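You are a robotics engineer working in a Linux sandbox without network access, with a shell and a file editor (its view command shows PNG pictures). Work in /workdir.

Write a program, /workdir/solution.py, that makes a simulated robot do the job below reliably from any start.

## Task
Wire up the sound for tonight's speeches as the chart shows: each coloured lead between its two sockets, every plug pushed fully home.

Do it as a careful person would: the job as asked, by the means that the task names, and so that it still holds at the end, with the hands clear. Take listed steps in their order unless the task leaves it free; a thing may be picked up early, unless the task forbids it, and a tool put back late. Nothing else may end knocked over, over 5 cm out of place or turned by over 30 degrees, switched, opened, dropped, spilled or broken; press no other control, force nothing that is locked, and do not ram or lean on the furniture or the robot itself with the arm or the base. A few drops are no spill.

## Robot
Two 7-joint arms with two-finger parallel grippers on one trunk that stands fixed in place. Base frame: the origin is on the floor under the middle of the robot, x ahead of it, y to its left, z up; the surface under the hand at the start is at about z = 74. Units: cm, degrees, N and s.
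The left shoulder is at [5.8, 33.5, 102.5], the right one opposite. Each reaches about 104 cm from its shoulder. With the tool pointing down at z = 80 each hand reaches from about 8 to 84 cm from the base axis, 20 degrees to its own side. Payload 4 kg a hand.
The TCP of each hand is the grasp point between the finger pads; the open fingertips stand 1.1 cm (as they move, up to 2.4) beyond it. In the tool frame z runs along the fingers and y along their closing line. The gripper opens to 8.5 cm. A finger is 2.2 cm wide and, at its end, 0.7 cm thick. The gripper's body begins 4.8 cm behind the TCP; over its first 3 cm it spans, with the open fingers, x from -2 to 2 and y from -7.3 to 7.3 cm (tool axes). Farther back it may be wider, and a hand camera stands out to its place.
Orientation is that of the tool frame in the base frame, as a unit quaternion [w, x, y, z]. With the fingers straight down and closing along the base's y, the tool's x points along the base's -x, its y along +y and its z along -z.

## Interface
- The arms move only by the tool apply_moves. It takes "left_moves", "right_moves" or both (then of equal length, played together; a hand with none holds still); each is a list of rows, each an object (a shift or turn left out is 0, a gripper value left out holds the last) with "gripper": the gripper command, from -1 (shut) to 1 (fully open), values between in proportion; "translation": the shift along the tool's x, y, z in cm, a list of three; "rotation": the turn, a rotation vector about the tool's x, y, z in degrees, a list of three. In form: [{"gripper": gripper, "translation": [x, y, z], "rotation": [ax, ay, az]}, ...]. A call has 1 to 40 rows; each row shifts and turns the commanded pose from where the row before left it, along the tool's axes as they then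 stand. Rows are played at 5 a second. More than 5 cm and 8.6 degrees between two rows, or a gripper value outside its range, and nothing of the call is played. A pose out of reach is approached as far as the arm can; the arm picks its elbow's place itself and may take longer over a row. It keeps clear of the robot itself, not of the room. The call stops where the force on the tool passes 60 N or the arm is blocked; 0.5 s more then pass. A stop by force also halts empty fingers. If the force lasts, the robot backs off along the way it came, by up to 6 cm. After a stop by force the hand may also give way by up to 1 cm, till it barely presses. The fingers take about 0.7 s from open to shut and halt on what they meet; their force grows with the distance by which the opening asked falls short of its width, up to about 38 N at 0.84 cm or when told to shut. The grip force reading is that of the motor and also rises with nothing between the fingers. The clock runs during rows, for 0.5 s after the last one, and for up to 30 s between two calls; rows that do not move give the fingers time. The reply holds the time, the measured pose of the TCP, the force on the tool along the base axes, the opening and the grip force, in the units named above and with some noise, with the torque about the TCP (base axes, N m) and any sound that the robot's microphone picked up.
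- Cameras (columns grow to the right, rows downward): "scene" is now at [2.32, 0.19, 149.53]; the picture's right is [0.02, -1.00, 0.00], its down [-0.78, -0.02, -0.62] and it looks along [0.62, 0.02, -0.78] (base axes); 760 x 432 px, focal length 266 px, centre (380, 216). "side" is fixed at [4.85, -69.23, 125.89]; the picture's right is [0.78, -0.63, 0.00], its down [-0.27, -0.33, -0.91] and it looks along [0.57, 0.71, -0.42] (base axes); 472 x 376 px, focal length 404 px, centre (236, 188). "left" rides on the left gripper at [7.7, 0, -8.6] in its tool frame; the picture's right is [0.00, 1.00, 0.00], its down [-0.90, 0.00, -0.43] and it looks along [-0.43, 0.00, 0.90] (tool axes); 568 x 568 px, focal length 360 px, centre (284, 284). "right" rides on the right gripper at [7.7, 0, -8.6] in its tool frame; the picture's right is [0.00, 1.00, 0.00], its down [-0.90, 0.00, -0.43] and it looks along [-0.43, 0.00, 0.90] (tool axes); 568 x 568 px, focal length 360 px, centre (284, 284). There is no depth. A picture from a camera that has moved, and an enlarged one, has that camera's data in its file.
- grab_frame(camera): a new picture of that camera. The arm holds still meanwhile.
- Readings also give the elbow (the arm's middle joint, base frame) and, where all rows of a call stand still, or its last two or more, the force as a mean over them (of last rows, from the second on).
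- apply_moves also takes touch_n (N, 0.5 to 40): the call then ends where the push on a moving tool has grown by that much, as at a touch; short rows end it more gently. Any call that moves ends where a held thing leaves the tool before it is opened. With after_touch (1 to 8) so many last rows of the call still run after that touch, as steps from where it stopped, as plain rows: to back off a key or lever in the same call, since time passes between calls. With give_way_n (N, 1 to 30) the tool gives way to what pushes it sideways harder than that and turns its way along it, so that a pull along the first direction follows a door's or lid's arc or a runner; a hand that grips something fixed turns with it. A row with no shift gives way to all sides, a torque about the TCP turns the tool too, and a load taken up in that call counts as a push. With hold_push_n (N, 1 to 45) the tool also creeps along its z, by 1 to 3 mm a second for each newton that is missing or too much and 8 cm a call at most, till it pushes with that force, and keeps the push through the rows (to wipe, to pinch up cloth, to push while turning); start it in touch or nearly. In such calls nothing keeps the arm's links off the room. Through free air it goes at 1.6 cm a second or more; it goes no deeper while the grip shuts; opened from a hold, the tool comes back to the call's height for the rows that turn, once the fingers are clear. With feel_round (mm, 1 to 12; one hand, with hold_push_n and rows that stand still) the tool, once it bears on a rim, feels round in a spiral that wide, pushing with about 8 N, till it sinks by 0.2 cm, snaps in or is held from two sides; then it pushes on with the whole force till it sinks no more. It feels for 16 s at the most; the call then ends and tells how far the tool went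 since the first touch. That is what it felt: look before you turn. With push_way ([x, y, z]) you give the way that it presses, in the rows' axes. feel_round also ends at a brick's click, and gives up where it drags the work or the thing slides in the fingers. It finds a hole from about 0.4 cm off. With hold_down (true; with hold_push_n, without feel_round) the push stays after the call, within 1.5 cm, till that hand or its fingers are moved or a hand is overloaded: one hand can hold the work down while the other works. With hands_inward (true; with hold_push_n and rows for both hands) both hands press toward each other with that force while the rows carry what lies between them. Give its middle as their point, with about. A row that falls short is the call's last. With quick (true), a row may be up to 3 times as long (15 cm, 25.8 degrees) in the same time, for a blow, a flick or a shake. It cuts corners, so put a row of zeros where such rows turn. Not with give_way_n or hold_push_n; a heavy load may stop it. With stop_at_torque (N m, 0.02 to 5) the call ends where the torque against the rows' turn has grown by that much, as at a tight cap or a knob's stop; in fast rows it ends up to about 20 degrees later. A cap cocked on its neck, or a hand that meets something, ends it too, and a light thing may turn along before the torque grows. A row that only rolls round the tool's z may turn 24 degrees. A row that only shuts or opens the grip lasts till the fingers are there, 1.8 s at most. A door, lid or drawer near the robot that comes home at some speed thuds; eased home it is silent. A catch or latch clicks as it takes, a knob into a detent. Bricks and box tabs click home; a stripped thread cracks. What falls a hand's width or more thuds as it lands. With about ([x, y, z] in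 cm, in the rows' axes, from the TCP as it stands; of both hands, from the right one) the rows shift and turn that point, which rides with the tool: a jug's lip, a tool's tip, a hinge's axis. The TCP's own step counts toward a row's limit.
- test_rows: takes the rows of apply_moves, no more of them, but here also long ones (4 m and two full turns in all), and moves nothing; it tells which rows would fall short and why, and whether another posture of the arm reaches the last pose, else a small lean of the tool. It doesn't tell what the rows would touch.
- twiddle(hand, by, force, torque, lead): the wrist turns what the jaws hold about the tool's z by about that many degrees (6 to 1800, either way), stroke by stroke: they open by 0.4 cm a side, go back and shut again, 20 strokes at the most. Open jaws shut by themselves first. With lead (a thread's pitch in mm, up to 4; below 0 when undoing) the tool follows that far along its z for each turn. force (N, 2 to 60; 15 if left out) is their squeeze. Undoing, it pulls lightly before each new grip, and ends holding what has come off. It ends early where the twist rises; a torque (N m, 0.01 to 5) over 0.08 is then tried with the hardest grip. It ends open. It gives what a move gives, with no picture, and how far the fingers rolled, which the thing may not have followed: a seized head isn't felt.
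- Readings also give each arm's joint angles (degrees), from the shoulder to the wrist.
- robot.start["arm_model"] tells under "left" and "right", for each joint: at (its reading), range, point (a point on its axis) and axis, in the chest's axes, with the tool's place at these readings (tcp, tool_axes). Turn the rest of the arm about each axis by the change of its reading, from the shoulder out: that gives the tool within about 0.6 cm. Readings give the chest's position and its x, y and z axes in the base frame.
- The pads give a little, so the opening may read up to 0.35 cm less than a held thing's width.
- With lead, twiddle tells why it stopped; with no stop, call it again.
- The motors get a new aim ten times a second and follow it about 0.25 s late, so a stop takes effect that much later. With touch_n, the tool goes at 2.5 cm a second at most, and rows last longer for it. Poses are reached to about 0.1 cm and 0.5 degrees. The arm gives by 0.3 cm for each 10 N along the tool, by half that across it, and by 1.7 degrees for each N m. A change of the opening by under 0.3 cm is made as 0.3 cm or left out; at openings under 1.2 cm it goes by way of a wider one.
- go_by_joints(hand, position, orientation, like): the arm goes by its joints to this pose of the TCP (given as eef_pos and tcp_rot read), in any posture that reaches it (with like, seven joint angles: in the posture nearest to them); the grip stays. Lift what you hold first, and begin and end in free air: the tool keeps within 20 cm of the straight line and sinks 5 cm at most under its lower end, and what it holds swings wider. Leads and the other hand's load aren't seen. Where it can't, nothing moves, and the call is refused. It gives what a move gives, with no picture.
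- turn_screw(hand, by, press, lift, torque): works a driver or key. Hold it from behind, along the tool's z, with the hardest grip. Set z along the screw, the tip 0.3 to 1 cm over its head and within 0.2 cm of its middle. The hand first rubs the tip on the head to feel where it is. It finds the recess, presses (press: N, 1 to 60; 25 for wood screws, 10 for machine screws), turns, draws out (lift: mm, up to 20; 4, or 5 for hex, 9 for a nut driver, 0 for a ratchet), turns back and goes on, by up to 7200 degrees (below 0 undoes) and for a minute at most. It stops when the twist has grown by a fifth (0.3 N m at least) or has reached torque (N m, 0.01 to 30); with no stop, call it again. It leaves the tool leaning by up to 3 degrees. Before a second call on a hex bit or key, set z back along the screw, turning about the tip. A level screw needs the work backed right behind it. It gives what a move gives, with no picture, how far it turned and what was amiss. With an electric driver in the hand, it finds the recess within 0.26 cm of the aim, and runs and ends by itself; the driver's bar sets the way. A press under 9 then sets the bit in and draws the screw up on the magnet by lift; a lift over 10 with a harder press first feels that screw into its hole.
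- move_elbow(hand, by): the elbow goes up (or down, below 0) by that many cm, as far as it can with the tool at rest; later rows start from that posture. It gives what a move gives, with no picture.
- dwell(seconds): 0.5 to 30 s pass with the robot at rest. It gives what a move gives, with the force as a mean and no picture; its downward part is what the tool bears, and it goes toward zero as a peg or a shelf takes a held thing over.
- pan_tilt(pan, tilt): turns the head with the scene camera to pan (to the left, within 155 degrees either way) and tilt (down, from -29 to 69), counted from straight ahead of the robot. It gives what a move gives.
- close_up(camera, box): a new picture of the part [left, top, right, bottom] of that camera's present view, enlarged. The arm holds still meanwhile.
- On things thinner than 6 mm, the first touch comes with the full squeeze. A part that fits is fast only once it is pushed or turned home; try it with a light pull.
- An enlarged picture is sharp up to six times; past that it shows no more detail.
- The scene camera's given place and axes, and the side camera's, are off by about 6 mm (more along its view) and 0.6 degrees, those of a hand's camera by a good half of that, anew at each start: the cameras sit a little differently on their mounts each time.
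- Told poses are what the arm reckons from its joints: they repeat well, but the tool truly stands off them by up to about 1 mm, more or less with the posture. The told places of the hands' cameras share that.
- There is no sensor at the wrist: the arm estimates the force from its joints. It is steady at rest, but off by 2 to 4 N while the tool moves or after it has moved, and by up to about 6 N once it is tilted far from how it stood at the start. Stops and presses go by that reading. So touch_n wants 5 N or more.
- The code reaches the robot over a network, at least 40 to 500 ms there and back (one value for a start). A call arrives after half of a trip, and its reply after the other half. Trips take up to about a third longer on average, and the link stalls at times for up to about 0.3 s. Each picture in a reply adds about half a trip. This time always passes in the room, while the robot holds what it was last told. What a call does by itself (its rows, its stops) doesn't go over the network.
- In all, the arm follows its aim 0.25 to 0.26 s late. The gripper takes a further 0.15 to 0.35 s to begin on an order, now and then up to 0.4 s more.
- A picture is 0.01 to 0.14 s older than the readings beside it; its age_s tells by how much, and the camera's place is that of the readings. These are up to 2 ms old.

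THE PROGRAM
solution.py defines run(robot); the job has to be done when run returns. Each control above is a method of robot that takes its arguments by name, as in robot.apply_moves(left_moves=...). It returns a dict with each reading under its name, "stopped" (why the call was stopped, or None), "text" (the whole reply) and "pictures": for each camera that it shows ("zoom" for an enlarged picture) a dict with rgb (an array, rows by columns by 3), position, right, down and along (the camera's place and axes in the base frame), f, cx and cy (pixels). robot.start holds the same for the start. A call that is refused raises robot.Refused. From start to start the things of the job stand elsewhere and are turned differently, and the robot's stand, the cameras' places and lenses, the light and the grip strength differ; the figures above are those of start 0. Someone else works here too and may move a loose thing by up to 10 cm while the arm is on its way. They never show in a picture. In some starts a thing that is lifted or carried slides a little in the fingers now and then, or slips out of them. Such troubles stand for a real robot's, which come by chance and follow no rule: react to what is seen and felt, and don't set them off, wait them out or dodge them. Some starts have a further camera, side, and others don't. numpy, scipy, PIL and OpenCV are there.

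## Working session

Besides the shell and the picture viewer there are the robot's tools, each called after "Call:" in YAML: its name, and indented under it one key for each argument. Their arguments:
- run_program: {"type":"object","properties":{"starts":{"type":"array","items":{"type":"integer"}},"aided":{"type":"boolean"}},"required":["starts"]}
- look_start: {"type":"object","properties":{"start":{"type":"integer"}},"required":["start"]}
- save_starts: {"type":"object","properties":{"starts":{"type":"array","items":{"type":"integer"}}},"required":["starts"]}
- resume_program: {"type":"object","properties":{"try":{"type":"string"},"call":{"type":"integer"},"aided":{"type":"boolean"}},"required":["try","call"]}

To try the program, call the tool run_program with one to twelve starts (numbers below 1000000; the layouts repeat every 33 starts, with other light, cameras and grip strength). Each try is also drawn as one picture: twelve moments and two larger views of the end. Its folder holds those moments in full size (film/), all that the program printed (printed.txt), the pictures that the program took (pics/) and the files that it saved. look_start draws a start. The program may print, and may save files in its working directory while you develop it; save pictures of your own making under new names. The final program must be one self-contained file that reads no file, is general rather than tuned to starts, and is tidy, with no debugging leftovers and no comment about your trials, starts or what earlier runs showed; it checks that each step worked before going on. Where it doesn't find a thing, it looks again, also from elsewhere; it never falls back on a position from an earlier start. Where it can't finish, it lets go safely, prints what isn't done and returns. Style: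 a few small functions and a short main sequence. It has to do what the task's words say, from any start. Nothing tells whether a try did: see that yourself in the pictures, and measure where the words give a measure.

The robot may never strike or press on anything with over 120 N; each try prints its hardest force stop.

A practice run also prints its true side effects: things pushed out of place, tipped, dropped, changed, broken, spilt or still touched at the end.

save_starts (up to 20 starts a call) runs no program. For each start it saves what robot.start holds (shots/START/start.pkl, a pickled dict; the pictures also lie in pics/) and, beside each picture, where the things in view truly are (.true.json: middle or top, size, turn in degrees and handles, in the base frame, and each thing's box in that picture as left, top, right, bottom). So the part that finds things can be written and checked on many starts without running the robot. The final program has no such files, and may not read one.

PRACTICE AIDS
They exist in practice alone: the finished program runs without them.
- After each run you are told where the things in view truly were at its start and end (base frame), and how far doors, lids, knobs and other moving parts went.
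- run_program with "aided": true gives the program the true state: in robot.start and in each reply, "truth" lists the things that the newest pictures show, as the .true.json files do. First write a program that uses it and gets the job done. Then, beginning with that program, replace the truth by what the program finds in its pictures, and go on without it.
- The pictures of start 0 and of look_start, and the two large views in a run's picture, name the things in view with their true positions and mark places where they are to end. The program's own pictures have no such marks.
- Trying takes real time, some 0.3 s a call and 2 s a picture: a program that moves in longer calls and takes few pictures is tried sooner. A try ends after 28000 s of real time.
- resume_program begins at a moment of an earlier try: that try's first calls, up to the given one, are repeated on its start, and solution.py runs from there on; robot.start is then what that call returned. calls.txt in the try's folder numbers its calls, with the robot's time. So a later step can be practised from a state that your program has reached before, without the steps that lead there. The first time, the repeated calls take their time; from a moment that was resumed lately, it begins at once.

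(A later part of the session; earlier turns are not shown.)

View /workdir/v/a.png

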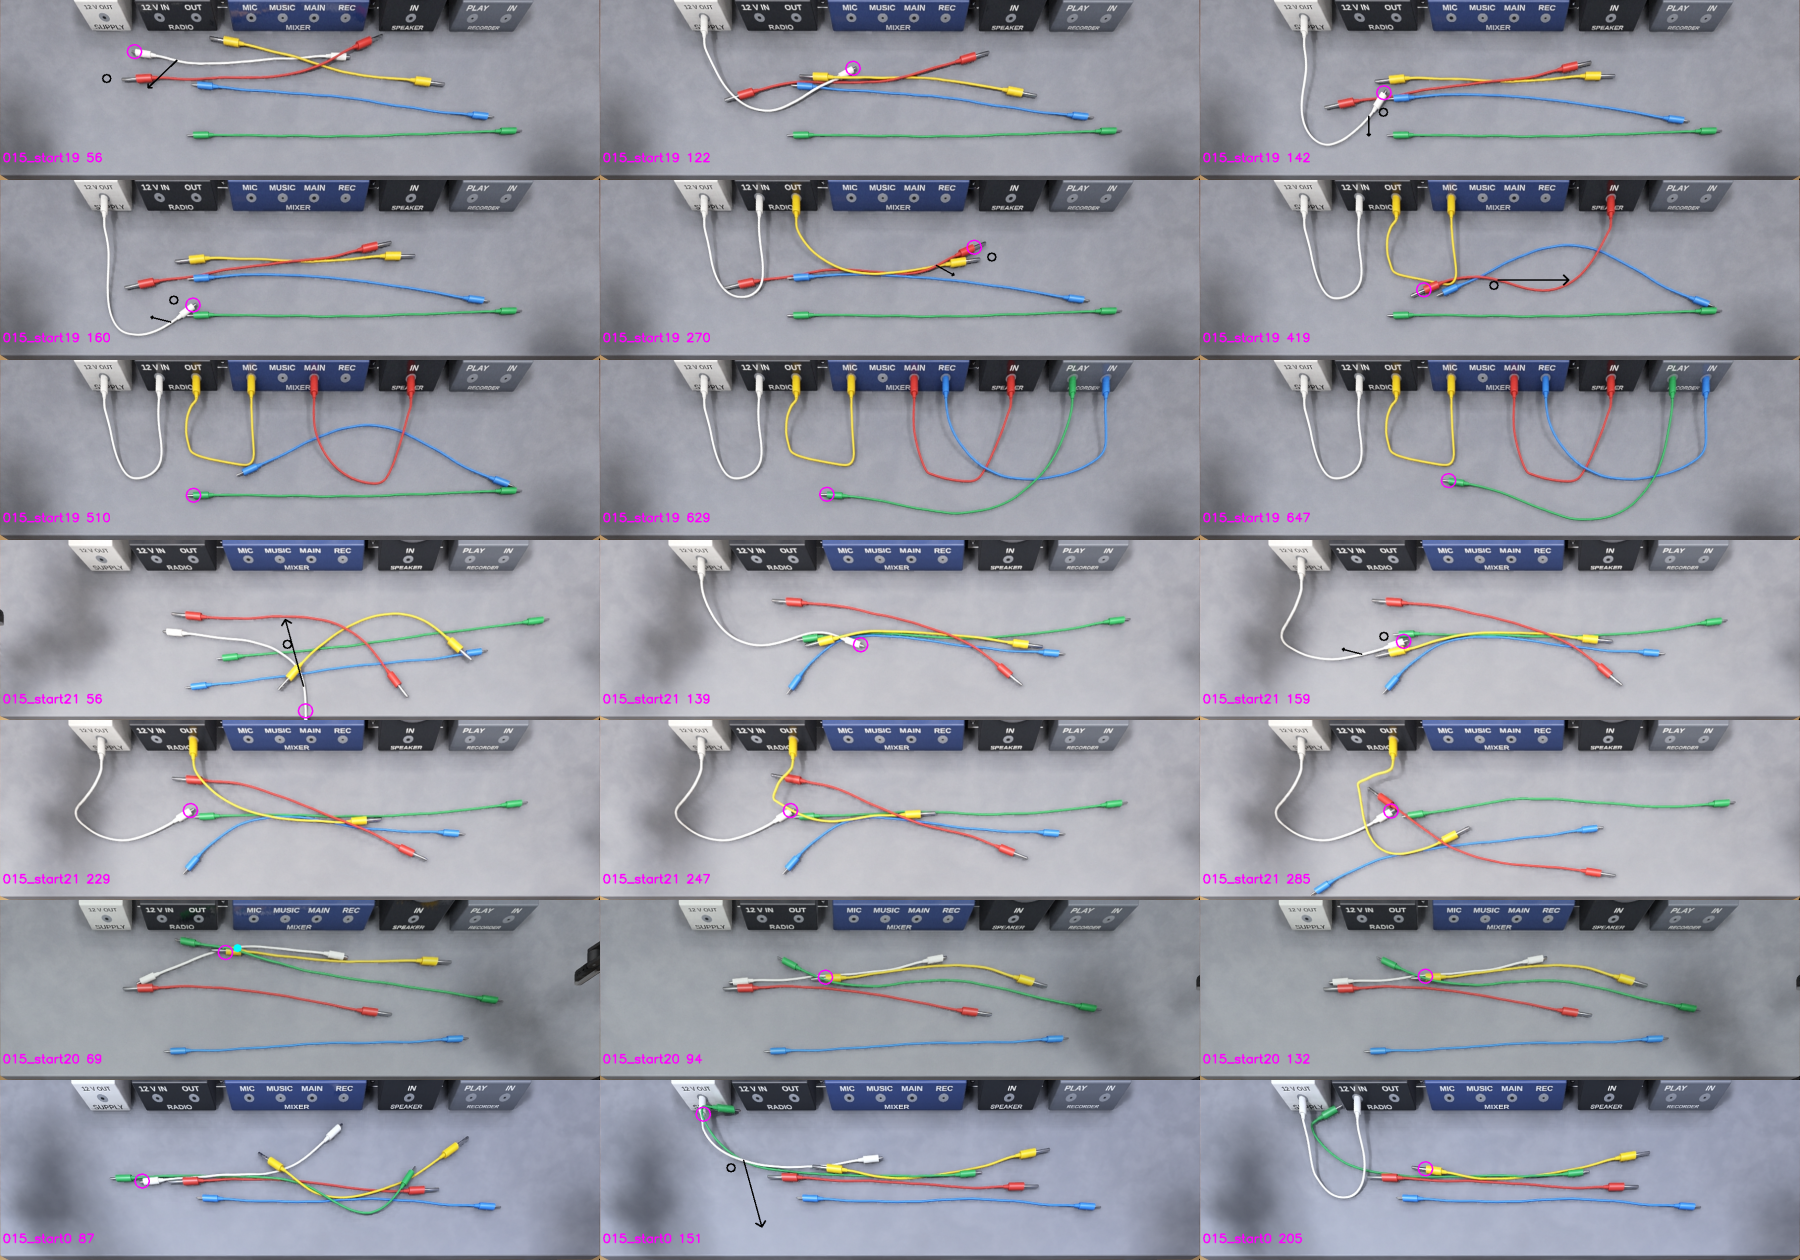

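```bash
cd /workdir && wc -l src/*.py && cat src/a_head.py src/b_arm.py src/c_sockets.py
```

```text
  114 src/a_head.py
  123 src/b_arm.py
  224 src/c_sockets.py
  128 src/d_map.py
   86 src/e_hand.py
  215 src/f_moves.py
  258 src/g_plan.py
   31 src/z_dev.py
 1179 total
"""Wire up the sound units as the chart shows.

The head camera reads the chart and maps the leads. The hand cameras measure the sockets and the
plug between the fingers. Each plug is freed if need be, picked up, lined up and pushed home.
Lengths are in cm, angles in degrees and forces in N, all in the robot's base frame.
"""
from collections import Counter, namedtuple
from contextlib import contextmanager, suppress
from itertools import product

import cv2
import numpy as np
from scipy import ndimage
from scipy.optimize import least_squares
from scipy.sparse.csgraph import dijkstra
from scipy.spatial.distance import cdist
from scipy.spatial.transform import Rotation

X, Y, Z = np.eye(3)
SIDE = {"left": 1, "right": -1}
TABLE = 74.0
SOCKET_HEIGHT = 3.2
RING_RADIUS = 0.95
BODY = 3.0  # length of a plug's body
SLEEVE = 1.0  # length of the cone between body and cord
CELL = 0.1  # grid step of the table maps

Kind = namedtuple("Kind", "radius pin pin_radius hue")
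KINDS = {
    "white": Kind(0.6, 1.0, 0.275, None),
    "yellow": Kind(0.7, 3.0, 0.32, 50),
    "red": Kind(0.7, 3.0, 0.32, 2),
    "green": Kind(0.6, 1.4, 0.175, 135),
    "blue": Kind(0.6, 1.4, 0.175, 210),
}
LABEL = {colour: number for number, colour in enumerate(KINDS, 1)}
SOCKETS = 2 * len(KINDS)


class Setback(Exception):
    """A step did not work."""


def unit(v):
    return v / np.maximum(np.linalg.norm(v, axis=-1, keepdims=True), 1e-9)


def heading(yaw):
    return np.array([np.cos(np.radians(yaw)), np.sin(np.radians(yaw)), 0.0])


def yaw_of(v):
    return float(np.degrees(np.arctan2(v[1], v[0])))


def sheet(origin, row_axis, rows, column_axis, columns):
    """A plane grid of points."""
    return origin + np.multiply.outer(rows, row_axis)[:, None] + np.multiply.outer(columns, column_axis)


# ---------------------------------------------------------------- pictures

def project(pic, points):
    d = points - pic["position"]
    scale = pic["f"] / np.maximum(d @ pic["along"], 1e-3)
    return np.stack([pic["cx"] + scale * (d @ pic["right"]), pic["cy"] + scale * (d @ pic["down"])], -1)


def remounted(pic, error):
    """The picture with its camera shifted by error[:3] and turned by error[3:], in its own axes."""
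    axes = np.c_[pic["right"], pic["down"], pic["along"]]
    right, down, along = (axes @ Rotation.from_rotvec(error[3:], degrees=True).as_matrix()).T
    return dict(pic, position=pic["position"] + axes @ error[:3], right=right, down=down, along=along)


def sample(image, pixels):
    at = (pixels - 0.5).astype(np.float32)
    return cv2.remap(image.astype(np.float32), at[..., 0], at[..., 1], cv2.INTER_LINEAR)


def inset(pic, pixels):
    """How far pixels lie inside the picture's border."""
    return np.minimum(pixels, pic["rgb"].shape[1::-1] - pixels).min(-1)


def flatten(pics, grid):
    """What the pictures show at a grid of points; black where none shows it."""
    image, best = np.zeros(grid.shape, np.float32), np.ones(grid.shape[:2])
    for pic in pics:
        pixels = project(pic, grid)
        depth = inset(pic, pixels)
        image = np.where((depth > best)[..., None], sample(pic["rgb"], pixels), image)
        best = np.maximum(best, depth)
    return image


class Camera:
    """A camera whose pictures are corrected for how it sits on its mount."""

    def __init__(self, robot, name):
        self.robot, self.name, self.error = robot, name, np.zeros(6)

    def picture(self):
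        return remounted(self.robot.grab_frame(camera=self.name)["pictures"][self.name], self.error)

    def close_up(self, view, points):
        """An enlarged picture of that part of the present view which holds the points."""
        pixels = project(view, np.reshape(points, (-1, 3)))
        size = np.array(view["rgb"].shape[1::-1])
        low = np.clip(pixels.min(0), 0, size - 40)
        box = [int(v) for v in (*low, *np.clip(pixels.max(0), low + 40, size))]
        return remounted(self.robot.close_up(camera=self.name, box=box)["pictures"]["zoom"], self.error)


# ---------------------------------------------------------------- arms

FINGERTIP = 2.35  # how far the nearly shut fingertips stand beyond the TCP
POSTURE = [-77, 30, -61, 105, -150, -62, 5]  # a parked arm's joints: elbow out, wrist free to turn far both ways


def attitude(yaw, tilt=0.0, lean=0.0):
    """Fingers down, the camera behind them as seen along yaw; tilt swings them ahead, lean to the left."""
    return Rotation.from_euler("xyz", [lean, -tilt, yaw], degrees=True).as_matrix() @ np.diag([-1.0, 1, -1])


def hand_outline(gap):
    """Points on the outside of the hand, in its own frame."""
    sections = [(FINGERTIP, -1.1, 1.1, gap / 2 + 0.75), (0.8, -1.1, 1.1, gap / 2 + 1.4),
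                (-1.0, -1.2, 1.2, gap / 2 + 1.7), (-2.2, -1.6, 1.6, gap / 2 + 3.2), (-4.8, -2, 2, gap / 2 + 4.6),
                (-7.5, -2, 2, 6.5), (-7.9, -3.8, 3.8, 4.3), (-14, -4.6, 4.6, 4.6)]
    points = [(x, y, z) for z, low, high, wide in sections for x in (low, high) for y in np.linspace(-wide, wide, 7)]
    return np.array(points + [(x, y, z) for x in (6, 11) for y in (-2.5, 2.5) for z in (-7.5, -12)])


class Arm:
    """One arm, with the pose that it was last told to take."""

    def __init__(self, robot, name):
        self.robot, self.name = robot, name
        self.reading, self.sounds = robot.start, []
        self.aim, self.gap, self.parked = self.pose(), 8.5, False
        self.camera = Camera(robot, name)
        self.shoulder = np.add(robot.start["chest position"], robot.start["arm_model"][name]["point"][1])
        self.sockets = {}

    def read(self, what):
        return np.array(self.reading[f"{self.name}_{what}"], float)

    def pose(self):
        return self.read("eef_pos"), Rotation.from_quat(np.roll(self.read("tcp_rot"), -1)).as_matrix()

    def place(self, point):
        """Where a point of the tool stands."""
        position, rotation = self.pose()
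        return position + rotation @ point

    def heard(self, sound):
        return any(sound in line for line in self.sounds)

    def play(self, rows, **options):
        """Play rows; tell whether they were stopped or fell short."""
        self.reading = self.robot.apply_moves(**{f"{self.name}_moves": rows}, **options)
        self.parked = False
        self.sounds += [line for line in self.reading["text"].splitlines() if line.startswith("heard")]
        halted = bool(self.reading["stopped"]) or "out of reach" in self.reading["text"]
        if halted:
            self.aim = self.pose()
        return halted

    def move(self, position, rotation=None, step=4.0, gap=None, **options):
        """Go straight to a pose, by step cm a row; tell whether the move ended early."""
        start, turned = self.aim
        rotation = turned if rotation is None else rotation
        turn = Rotation.from_matrix(rotation @ turned.T).as_rotvec()
        count = 1 + int(max(np.linalg.norm(position - start) / step, np.degrees(np.linalg.norm(turn)) / min(8, 3 * step)))
        rows = []
        for i in range(count):
            axes = Rotation.from_rotvec(turn * i / count).as_matrix() @ turned
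            rows.append({"translation": ((position - start) @ axes / count).tolist(),
                         "rotation": (np.degrees(turn) @ axes / count).tolist()})
        if gap is not None:
            self.gap, rows[0]["gripper"] = gap, gap / 4.25 - 1
        self.aim = position, rotation
        return any(self.play(rows[first:first + 40], **options) for first in range(0, count, 40))

    def go(self, *pose, **options):
        """A move that has to arrive."""
        if self.move(*pose, **options):
            raise Setback(f"the {self.name} arm was held up")

    def shift(self, vector, **options):
        return self.move(self.aim[0] + vector, **options)

    def settle(self, position, rotation, point, tolerance):
        """Correct by small steps till a point of the tool stands where that pose puts it."""
        for _ in range(4):
            miss = position + rotation @ point - self.place(point)
            if np.linalg.norm(miss) < tolerance:
                break
            self.shift(miss * min(0.7, 0.3 / np.linalg.norm(miss)))

    def grip(self, gap):
        self.gap = gap
        self.play([{"gripper": gap / 4.25 - 1}])
        return self.read("finger_gap")

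    def release(self):
        self.grip(min(8.5, float(self.read("finger_gap")) + 1.3))
        self.aim = self.pose()

    def reaches(self, position, rotation):
        wrist = position - 31 * rotation[:, 2] - self.shoulder
        twist = SIDE[self.name] * (yaw_of(-rotation[:, 0]) - yaw_of(wrist))
        return 27 < np.linalg.norm(wrist) < 71 and -185 < twist < 160

    def give_way(self):
        """Go a little the way that a cord pulls the hand."""
        self.shift(unit(self.read("wrist_force") * [1, 1, 0]) * 2.5, touch_n=15)

    def park(self):
        """Rise clear of the leads and go to the side of the table, out of the head camera's view."""
        for _ in range(8):
            if not self.shift(Z * max(0.0, TABLE + 13 - self.aim[0][2]), touch_n=10):
                break
            self.give_way()
        else:
            raise Setback(f"the {self.name} hand is caught")
        self.go(np.array([38, SIDE[self.name] * 55, TABLE + 20]), attitude(0))
        if abs(self.read("joint angles") - POSTURE).max() > 20:
            note("posture", self.read("joint angles"))  #DEV
            with suppress(self.robot.Refused):
                self.reading = self.robot.go_by_joints(
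                    hand=self.name, position=self.aim[0].tolist(), orientation=[0, 0, 1, 0], like=POSTURE)
            self.aim = self.pose()
        self.parked = True


# ---------------------------------------------------------------- sockets and chart

def edge_field(image, blur, floor):
    """Edge directions as complex numbers of twice their angle; a clear edge has length 1."""
    image = cv2.GaussianBlur(image.astype(np.float32), (0, 0), blur)
    slope = (cv2.Sobel(image, cv2.CV_32F, 1, 0) + 1j * cv2.Sobel(image, cv2.CV_32F, 0, 1)) / 8
    return (slope ** 2).mean(2) / ((abs(slope) ** 2).mean(2) + floor ** 2)


def roundness(image, radius):
    """For each pixel, how much of a circle of that radius lies around it (1 at most)."""
    edges = edge_field(image, 1.0, 1.5)
    span = np.arange(-int(radius) - 3, int(radius) + 4)
    offset = np.add.outer(1j * span, span)
    ring = np.exp(-(abs(offset) - radius) ** 2 / 2)
    kernel = ring * np.exp(2j * np.angle(offset)) / ring.sum()
    return sum(cv2.filter2D(part(edges).copy(), -1, part(kernel).copy()) for part in (np.real, np.imag))


def row_of_circles(image, radius):
    """(row, column) of one circle for each socket, in a nearly level line from left to right."""
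    score = np.max([roundness(image, radius * size) for size in (0.88, 1, 1.12)], 0)
    peaks = np.argwhere((score == ndimage.maximum_filter(score, int(2 * radius))) & (score > 0.3))
    peaks = peaks[np.argsort(-score[tuple(peaks.T)])][:80]
    lines = []
    for first in peaks[:20]:
        for slope in np.arange(-0.2, 0.2, 0.004):
            on_line = peaks[abs((peaks - first) @ [1, -slope]) < radius / 2][:SOCKETS]
            if len(on_line) == SOCKETS:
                lines.append((score[tuple(on_line.T)].min(), on_line[np.argsort(on_line[:, 1])]))
    quality, circles = max(lines, key=lambda line: line[0], default=(0, None))
    if quality < 0.6:
        raise Setback("the row of sockets is not in sight")
    return circles


def spot_sockets(head, distance):
    """Rough places of the sockets, from left to right, and the pictures that show them."""
    view = head.picture()
    grid = sheet(X * distance, Z, np.arange(TABLE + 18, TABLE - 12, -0.1), Y, np.arange(60, -60, -0.1))
    pics = [head.close_up(view, part) for part in (grid[:, :620], grid[:, -620:])]
    rays = grid[tuple(row_of_circles(flatten(pics, grid), RING_RADIUS / 0.1).T)] - view["position"]
    return view["position"] + rays * (TABLE + SOCKET_HEIGHT - view["position"][2]) / rays[:, 2:], pics


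def read_chart(head, sockets):
    """The colour that the chart behind the units gives to each socket, from left to right."""
    grid = sheet(sockets.mean(0) + X * 16, Z, np.arange(50, 12, -0.1), Y, np.arange(38, -38, -0.1))
    image = flatten([head.close_up(head.picture(), grid)], grid)
    dots = cv2.blur(image, (7, 7))[tuple(row_of_circles(image, 8.3).T)]
    hue, saturation, _ = cv2.cvtColor((dots / dots[dots.min(1).argmax()])[None], cv2.COLOR_RGB2HSV)[0].T
    tinted = [colour for colour, kind in KINDS.items() if kind.hue]
    colours = ["white" if s < 0.25 else min(tinted, key=lambda colour: hue_gap(h, colour))
               for h, s in zip(hue, saturation)]
    if any(colours.count(colour) != 2 for colour in KINDS):
        raise Setback("the chart could not be read")
    return colours


def hue_gap(hue, colour):
    return abs((hue - KINDS[colour].hue + 180) % 360 - 180)


def find_ring(pic, guess, along, span):
    """The pixel of the middle of a socket's ring near the guess, or None if it is not in full view."""
    steps = np.arange(-span - 1.2, span + 1.2, 0.06)
    grid = sheet(guess, Z, steps, along, steps)
    score = roundness(flatten([pic], grid), RING_RADIUS / 0.06) * (np.linalg.norm(grid - guess, axis=2) < span)
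    middle = grid[np.unravel_index(score.argmax(), score.shape)]
    angles, radii = np.radians(np.arange(0, 360, 5)), RING_RADIUS + np.arange(-0.25, 0.25, 0.005)
    terms = np.c_[np.cos(angles), np.sin(angles), np.cos(2 * angles), np.sin(2 * angles), np.ones(72)]
    spokes = middle + (terms[:, :2] @ [along, Z])[:, None] * radii[:, None]
    change = ndimage.gaussian_filter1d(flatten([pic], spokes), 7, axis=1, order=1)
    rim = radii[np.linalg.norm(change, axis=2).argmax(1)]
    fit = least_squares(lambda c: terms @ c - rim, [0, 0, 0, 0, RING_RADIUS], loss="cauchy", f_scale=0.02)
    if score.max() < 0.5 or np.mean(abs(fit.fun) < 0.06) < 0.75:
        return None
    return project(pic, middle + fit.x[:2] @ [along, Z])


class Bench:
    """The row of units and the table top in front of it."""

    UNIT_HEIGHT, KNOB_HEIGHT, SPEAKER_HEIGHT = 7.0, 9.5, 18.5
    SPEAKER, SPEAKER_HALF_WIDTH = 7, 5.7  # the speaker has the eighth socket from the left

    def __init__(self, sockets, wiring):
        self.sockets, self.wiring = sockets, wiring
        self.origin = np.r_[sockets.mean(0)[:2], TABLE]
        self.yaw = yaw_of(sockets[0] - sockets[-1]) - 90
        self.inward, self.along = heading(self.yaw), heading(self.yaw + 90)
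        self.front_edge, self.ends = 40.0, (-64.0, 64.0)
        self.filled = set()  # sockets with a plug in them
        self.mishaps = []  # places where the fingers have had no luck

    def pair(self, colour):
        """A lead's left and right socket."""
        return [socket for socket in range(SOCKETS) if self.wiring[socket] == colour]

    def tethered(self, colour):
        """Whether a lead is plugged in at one end at least."""
        return not self.filled.isdisjoint(self.pair(colour))

    def outward(self, socket):
        """The way from a lead's other socket to this one."""
        return unit(self.sockets[socket] - self.sockets[self.pair(self.wiring[socket])].mean(0))

    def mishaps_at(self, point):
        return sum(np.linalg.norm(point - place) < 1.5 for place in self.mishaps)

    @contextmanager
    def trying(self, point):
        """Remember a place if what is done there goes wrong."""
        self.mishaps.append(point)
        yield
        self.mishaps.pop()

    def depth(self, points):
        """Distance in front of the units' faces."""
        return (self.origin - points) @ self.inward

    def margin(self, points):
        """Distance from the table's free edges."""
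        across = (points - self.origin) @ self.along
        return np.minimum.reduce([self.front_edge - self.depth(points), across - self.ends[0], self.ends[1] - across])

    def top_view(self, head):
        """The table top as a flat image, its grid and the pictures it was made of."""
        grid = sheet(self.origin + Z * 0.5, -self.inward, np.arange(-6, self.front_edge + 1, CELL),
                     self.along, np.arange(self.ends[1], self.ends[0], -CELL))
        view = head.picture()
        pics = [head.close_up(view, grid[:, max(part[0] - 10, 0):part[-1] + 10])
                for part in np.array_split(np.arange(grid.shape[1]), 2)]
        return flatten(pics, grid), grid, pics

    def find_edges(self, head):
        image, grid, _ = self.top_view(head)
        depth, across = self.depth(grid[:, 0]), (grid[0] - self.origin) @ self.along
        rows, columns = (depth > 3) & (depth < 18), abs(across) < 35
        hsv = cv2.cvtColor(image / np.median(image[rows][:, columns], (0, 1)), cv2.COLOR_RGB2HSV)
        grey = (hsv[..., 1] < 0.2) & (hsv[..., 2] > 0.35)
        self.front_edge = depth[grey[:, columns].mean(1) > 0.5].max() - 0.9
        self.ends = tuple(across[grey[rows].mean(0) > 0.5][[-1, 0]])

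    def blocks(self, points, room=0.3):
        """Whether any of the points comes too near a unit or a plug that sits in its socket."""
        depth, height = self.depth(points) - room, points[:, 2] - TABLE - room
        aside = abs((points[:, None] - self.sockets) @ self.along) - room
        hit = (depth < 0) & (height < self.UNIT_HEIGHT) | (depth < -2) & (height < self.KNOB_HEIGHT) | (depth < -8)
        hit |= (depth < 0.3) & (aside[:, self.SPEAKER] < self.SPEAKER_HALF_WIDTH) & (height < self.SPEAKER_HEIGHT)
        hit |= (depth < 7) & (aside[:, list(self.filled)] < 0.8).any(1) & (height < SOCKET_HEIGHT + 0.7)
        return bool(hit.any())


def fit_camera(pics, bench, free):
    """A camera's mounting error, and the places of the sockets that it saw well, which it may correct if free."""
    sockets = bench.sockets

    def places(guess):
        x, z = guess[6:10].reshape(2, 2) @ [np.ones(SOCKETS), sockets[:, 1] / 100]
        return np.c_[x + sockets[:, 0].mean(), guess[10:] + sockets[:, 1], z + sockets[:, 2].mean()] if free else sockets

    def sight(guess, span):
        views = [(pic, remounted(pic, guess[:6])) for pic in pics]
        seen = [(pic, socket, find_ring(view, place, bench.along, span)) for pic, view in views
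                for socket, place in enumerate(places(guess)) if inset(view, project(view, place)) > 15]
        return [sighting for sighting in seen if sighting[2] is not None]

    def misses(guess):
        at = places(guess)
        return np.array([project(remounted(pic, guess[:6]), at[socket]) - pixel for pic, socket, pixel in sightings])

    best = np.zeros(10 + SOCKETS)
    for span in (2.8, 1.2, 0.4):
        sightings = sight(best, span)
        if len(sightings) < 7:
            raise Setback("the sockets could not be measured")
        for noise in (4 * span, span, span / 4):
            best = least_squares(lambda guess: np.r_[misses(guess).ravel() / noise, guess[:6] / 0.6, guess[6:] / 3],
                                 best, loss="cauchy").x
    fitting = Counter(socket for (_, socket, _), miss in zip(sightings, misses(best)) if np.linalg.norm(miss) < 1)
    note("fit", best[:6], len(sightings), dict(fitting), np.median(abs(misses(best))), places(best).T)  #DEV
    return best[:6], {socket: places(best)[socket] for socket, count in fitting.items() if count > 1}


def measure_sockets(arm, bench):
    """Look at the sockets on this arm's side from several poses, which also calibrates its camera."""
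    side = SIDE[arm.name]
    own = bench.sockets[side * bench.sockets[:, 1] > -8]
    middle, outward = (own[0] + own[-1]) / 2, side * (own[0] - own[-1]) / 2
    pics = []
    for depth, aside, height, yaw, tilt in ((15, 0.8, 13, 0, 25), (11, 0.7, 7, 20, 25), (11, 0.6, 7, -40, 20),
                                            (10, 0.15, 13, -65, 0), (10, 0, 4, 0, 40), (15, -0.7, 13, -10, 25),
                                            (11, -0.7, 7, 15, 25), (10, -0.3, 13, 65, 0)):
        arm.move(middle - bench.inward * depth + outward * aside + Z * height,
                 attitude(bench.yaw + side * yaw, tilt), gap=8.5)
        pics.append(arm.camera.picture())
    arm.park()
    arm.camera.error, arm.sockets = fit_camera(pics, bench, free=True)


def get_bearings(robot, head, arms):
    """Find the units, read the chart and measure the sockets."""
    for pan, tilt, distance in ((0, 45, 65), (0, 42, 75), (5, 47, 55), (-5, 44, 65)):
        try:
            for camera in (head, *(arm.camera for arm in arms)):
                camera.error = np.zeros(6)
            robot.pan_tilt(pan=pan, tilt=tilt)
            rough, pics = spot_sockets(head, distance)
            wiring = read_chart(head, rough)
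            for arm in arms:
                measure_sockets(arm, Bench(rough, wiring))
            places = [[arm.sockets[socket] for arm in arms if socket in arm.sockets] for socket in range(SOCKETS)]
            if not all(places):
                raise Setback("a socket was not measured")
            bench = Bench(np.array([np.mean(seen, 0) for seen in places]), wiring)
            head.error, _ = fit_camera(pics, bench, free=False)
            bench.find_edges(head)
            return bench
        except Setback as setback:
            print(f"Looking again: {setback}.")
    raise Setback("the units and their chart were not found")
```

```bash
cd /workdir && cat src/d_map.py
```

```text
# ---------------------------------------------------------------- leads on the table

Plug = namedtuple("Plug", "colour front axis")  # middle of the body's front face; the way the pin points
Cord = namedtuple("Cord", "points way distance")  # places on a cord; way and distance to one of its ends


def classify(ratio):
    """Lead labels for colours given as a ratio to the bare table's."""
    hue, saturation, value = cv2.split(cv2.cvtColor(ratio.astype(np.float32), cv2.COLOR_RGB2HSV))
    labels = np.zeros(hue.shape, np.uint8)
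    for colour, kind in KINDS.items():
        if kind.hue:
            labels[(hue_gap(hue, colour) < 20) & (saturation > 0.33) & (value > 0.45)] = LABEL[colour]
        else:
            labels[(ratio.min(2) > 1.14) & (saturation < 0.2)] = LABEL[colour]
    return labels


def bare_table(image, valid):
    """The image as it would be without the leads, shadows included."""
    def smooth(layer):
        return cv2.blur(cv2.blur(layer.astype(np.float32), (35, 35)), (35, 35))

    ground = overall = np.median(image[valid], 0)
    for brightest in (1.25, 1.12, 1.08):
        _, saturation, value = cv2.split(cv2.cvtColor(image / ground, cv2.COLOR_RGB2HSV))
        bare = valid & (saturation < 0.12) & (value < brightest) & (value > 0.4)
        ground = (smooth(image * bare[..., None]) + 0.01 * overall) / (smooth(bare)[..., None] + 0.01)
    return ground


def patch(start, end, inner, outer, step=0.15):
    """Points along + 1j * across that fill two strips, one on each side of an axis."""
    across = np.linspace(inner, outer, 2 + int((outer - inner) / step))
    return np.add.outer(np.linspace(start, end, 2 + int((end - start) / step)), 1j * np.r_[across, -across]).ravel()


class Map:
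    """Which lead covers each cell of a piece of the table, and the plugs that lie there."""

    METAL, UNSEEN = 6, 7

    def __init__(self, bench, image, grid):
        self.grid, self.corner = grid, grid[0, 0]
        self.axes = unit(np.array([grid[1, 0], grid[0, 1]]) - self.corner)
        valid = image.any(2) & (bench.depth(grid) > 0.6) & (bench.margin(grid) > 0.5)
        ground = bare_table(image, valid)
        self.grey = np.median(ground[valid], 0)
        self.labels = np.where(valid, cv2.medianBlur(classify(image / ground), 3), self.UNSEEN)
        self.plugs, self.tall = {}, np.zeros_like(self.labels)
        for colour in reversed(KINDS):  # white comes last, as the other plugs' pins shine white
            self.plugs[colour] = self.find_plugs(colour)
            for plug in self.plugs[colour]:
                pin = self.cells(plug.front, plug.axis, patch(0.1, KINDS[colour].pin + 0.3, 0, 0.4, 0.05))
                self.labels[pin] = np.where(self.labels[pin] > LABEL["white"], self.labels[pin], self.METAL)
                body = self.cells(plug.front, plug.axis, patch(-BODY - SLEEVE / 2, 0, 0, KINDS[colour].radius, 0.05))
                self.tall[pin] = self.tall[body] = LABEL[colour]

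    def flat(self, vector):
        return complex(*(self.axes @ vector))

    def cells(self, origin, axis, shape):
        at = (self.flat(origin - self.corner) + self.flat(axis) * shape) / CELL
        return tuple(np.clip(np.rint(v).astype(int), 0, n - 1) for v, n in zip((at.real, at.imag), self.labels.shape))

    def clutter(self, origin, axis, shape, ignore, metal=True):
        """The share of a patch on which lies anything but the named lead; pins count if metal."""
        harmless = 0, self.UNSEEN, LABEL.get(ignore, 0), 0 if metal else self.METAL
        return 1 - np.isin(self.labels[self.cells(origin, axis, shape)], harmless).mean()

    def find_plugs(self, colour):
        """The plugs of a colour, the clearest first."""
        own = self.labels == LABEL[colour]
        bulk = cv2.blur(own.astype(np.float32), (11, 11))
        fits, plugs = [], []
        while bulk.max() > 0.72 and len(fits) < 6:
            seed = self.grid[np.unravel_index(bulk.argmax(), bulk.shape)]
            score, plug = self.fit_plug(colour, own, seed)
            fits.append((score, plug))
            bulk[self.cells(plug.front, plug.axis, patch(-BODY - SLEEVE, 0.3, 0, 0.8, 0.05))] = 0
            bulk[self.cells(seed, X, patch(-1, 1, 0, 1, 0.05))] = 0
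        for score, plug in sorted(fits, key=lambda fit: -fit[0]):
            if score > 0.55 and own[self.cells(plug.front, plug.axis, patch(-BODY, 0, 0, 0.1))].mean() > 0.5:
                plugs.append(plug)
                own[self.cells(plug.front, plug.axis, patch(-2 * BODY, 0, 0, 0.7, 0.05))] = False
        return plugs

    def fit_plug(self, colour, own, seed):
        """Lay a plug's outline over a thick spot of its colour."""
        radius, half = KINDS[colour].radius, BODY / 2
        outside = cv2.GaussianBlur(own.astype(np.float32), (0, 0), 1.2)
        inside = cv2.GaussianBlur(np.where(own, 1, 0.4 * (self.labels > 0)).astype(np.float32), (0, 0), 1.2)
        zones = [(inside, 0.8, patch(0.1 - half, half - 0.1, 0.1, radius - 0.1, 0.25)),
                 (inside, 0.25, patch(-half - 1.8, -half - 0.3, 0.03, 0.1, 0.25)),
                 (outside, -0.35, patch(-half - 0.8, half, radius + 0.15, radius + 0.35, 0.25)),
                 (outside, -0.35, patch(half + 0.15, half + 0.8, 0.1, radius, 0.25))]
        place, turn = self.flat(seed - self.corner), 0.0
        for shifts, turns in ((np.arange(-1.5, 1.6, 0.25), np.arange(0, 360, 10)),
                              (np.arange(-0.25, 0.26, 0.05), np.arange(-8, 9, 1))):
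            places = (place + np.add.outer(shifts, 1j * shifts)).ravel()
            ways = np.exp(1j * np.radians(turn + turns))
            score = 0
            for layer, weight, shape in zones:
                at = (places[:, None, None] + ways[:, None] * shape) / CELL
                score = score + weight * ndimage.map_coordinates(layer, [at.real, at.imag], order=1).mean(2)
            i, j = np.unravel_index(score.argmax(), score.shape)
            place, turn = places[i], turn + turns[j]
        axis = heading(turn)[:2] @ self.axes
        return score.max(), Plug(colour, self.corner + [place.real, place.imag] @ self.axes + axis * half, axis)

    def cord(self, colour, start):
        """Follow a lead from its place nearest to start, also where other leads cover it."""
        own = self.labels == LABEL[colour]
        cells = np.argwhere(own)
        _, group, count = np.unique(cells // 6 @ [10000, 1], return_inverse=True, return_counts=True)
        points = np.stack([np.bincount(group, v) / count for v in self.grid[own].T], 1)[count >= 6]
        if len(points) < 8:
            raise Setback(f"the {colour} lead is not in sight")
        near = cdist(points, self.grid[own]) < 0.7
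        points = near @ self.grid[own] / near.sum(1, keepdims=True)
        gaps = cdist(points, points) + 1e-6
        reach = dijkstra(np.where(gaps < 5, gaps, 0), indices=np.linalg.norm(points - start, axis=1).argmin())
        joined = np.isfinite(reach)
        points, reach, gaps = points[joined], reach[joined], gaps[joined][:, joined]
        pull = (gaps < 1.6) * (reach[:, None] - reach)
        return Cord(points, unit(pull @ points - pull.sum(1, keepdims=True) * points), reach)
```

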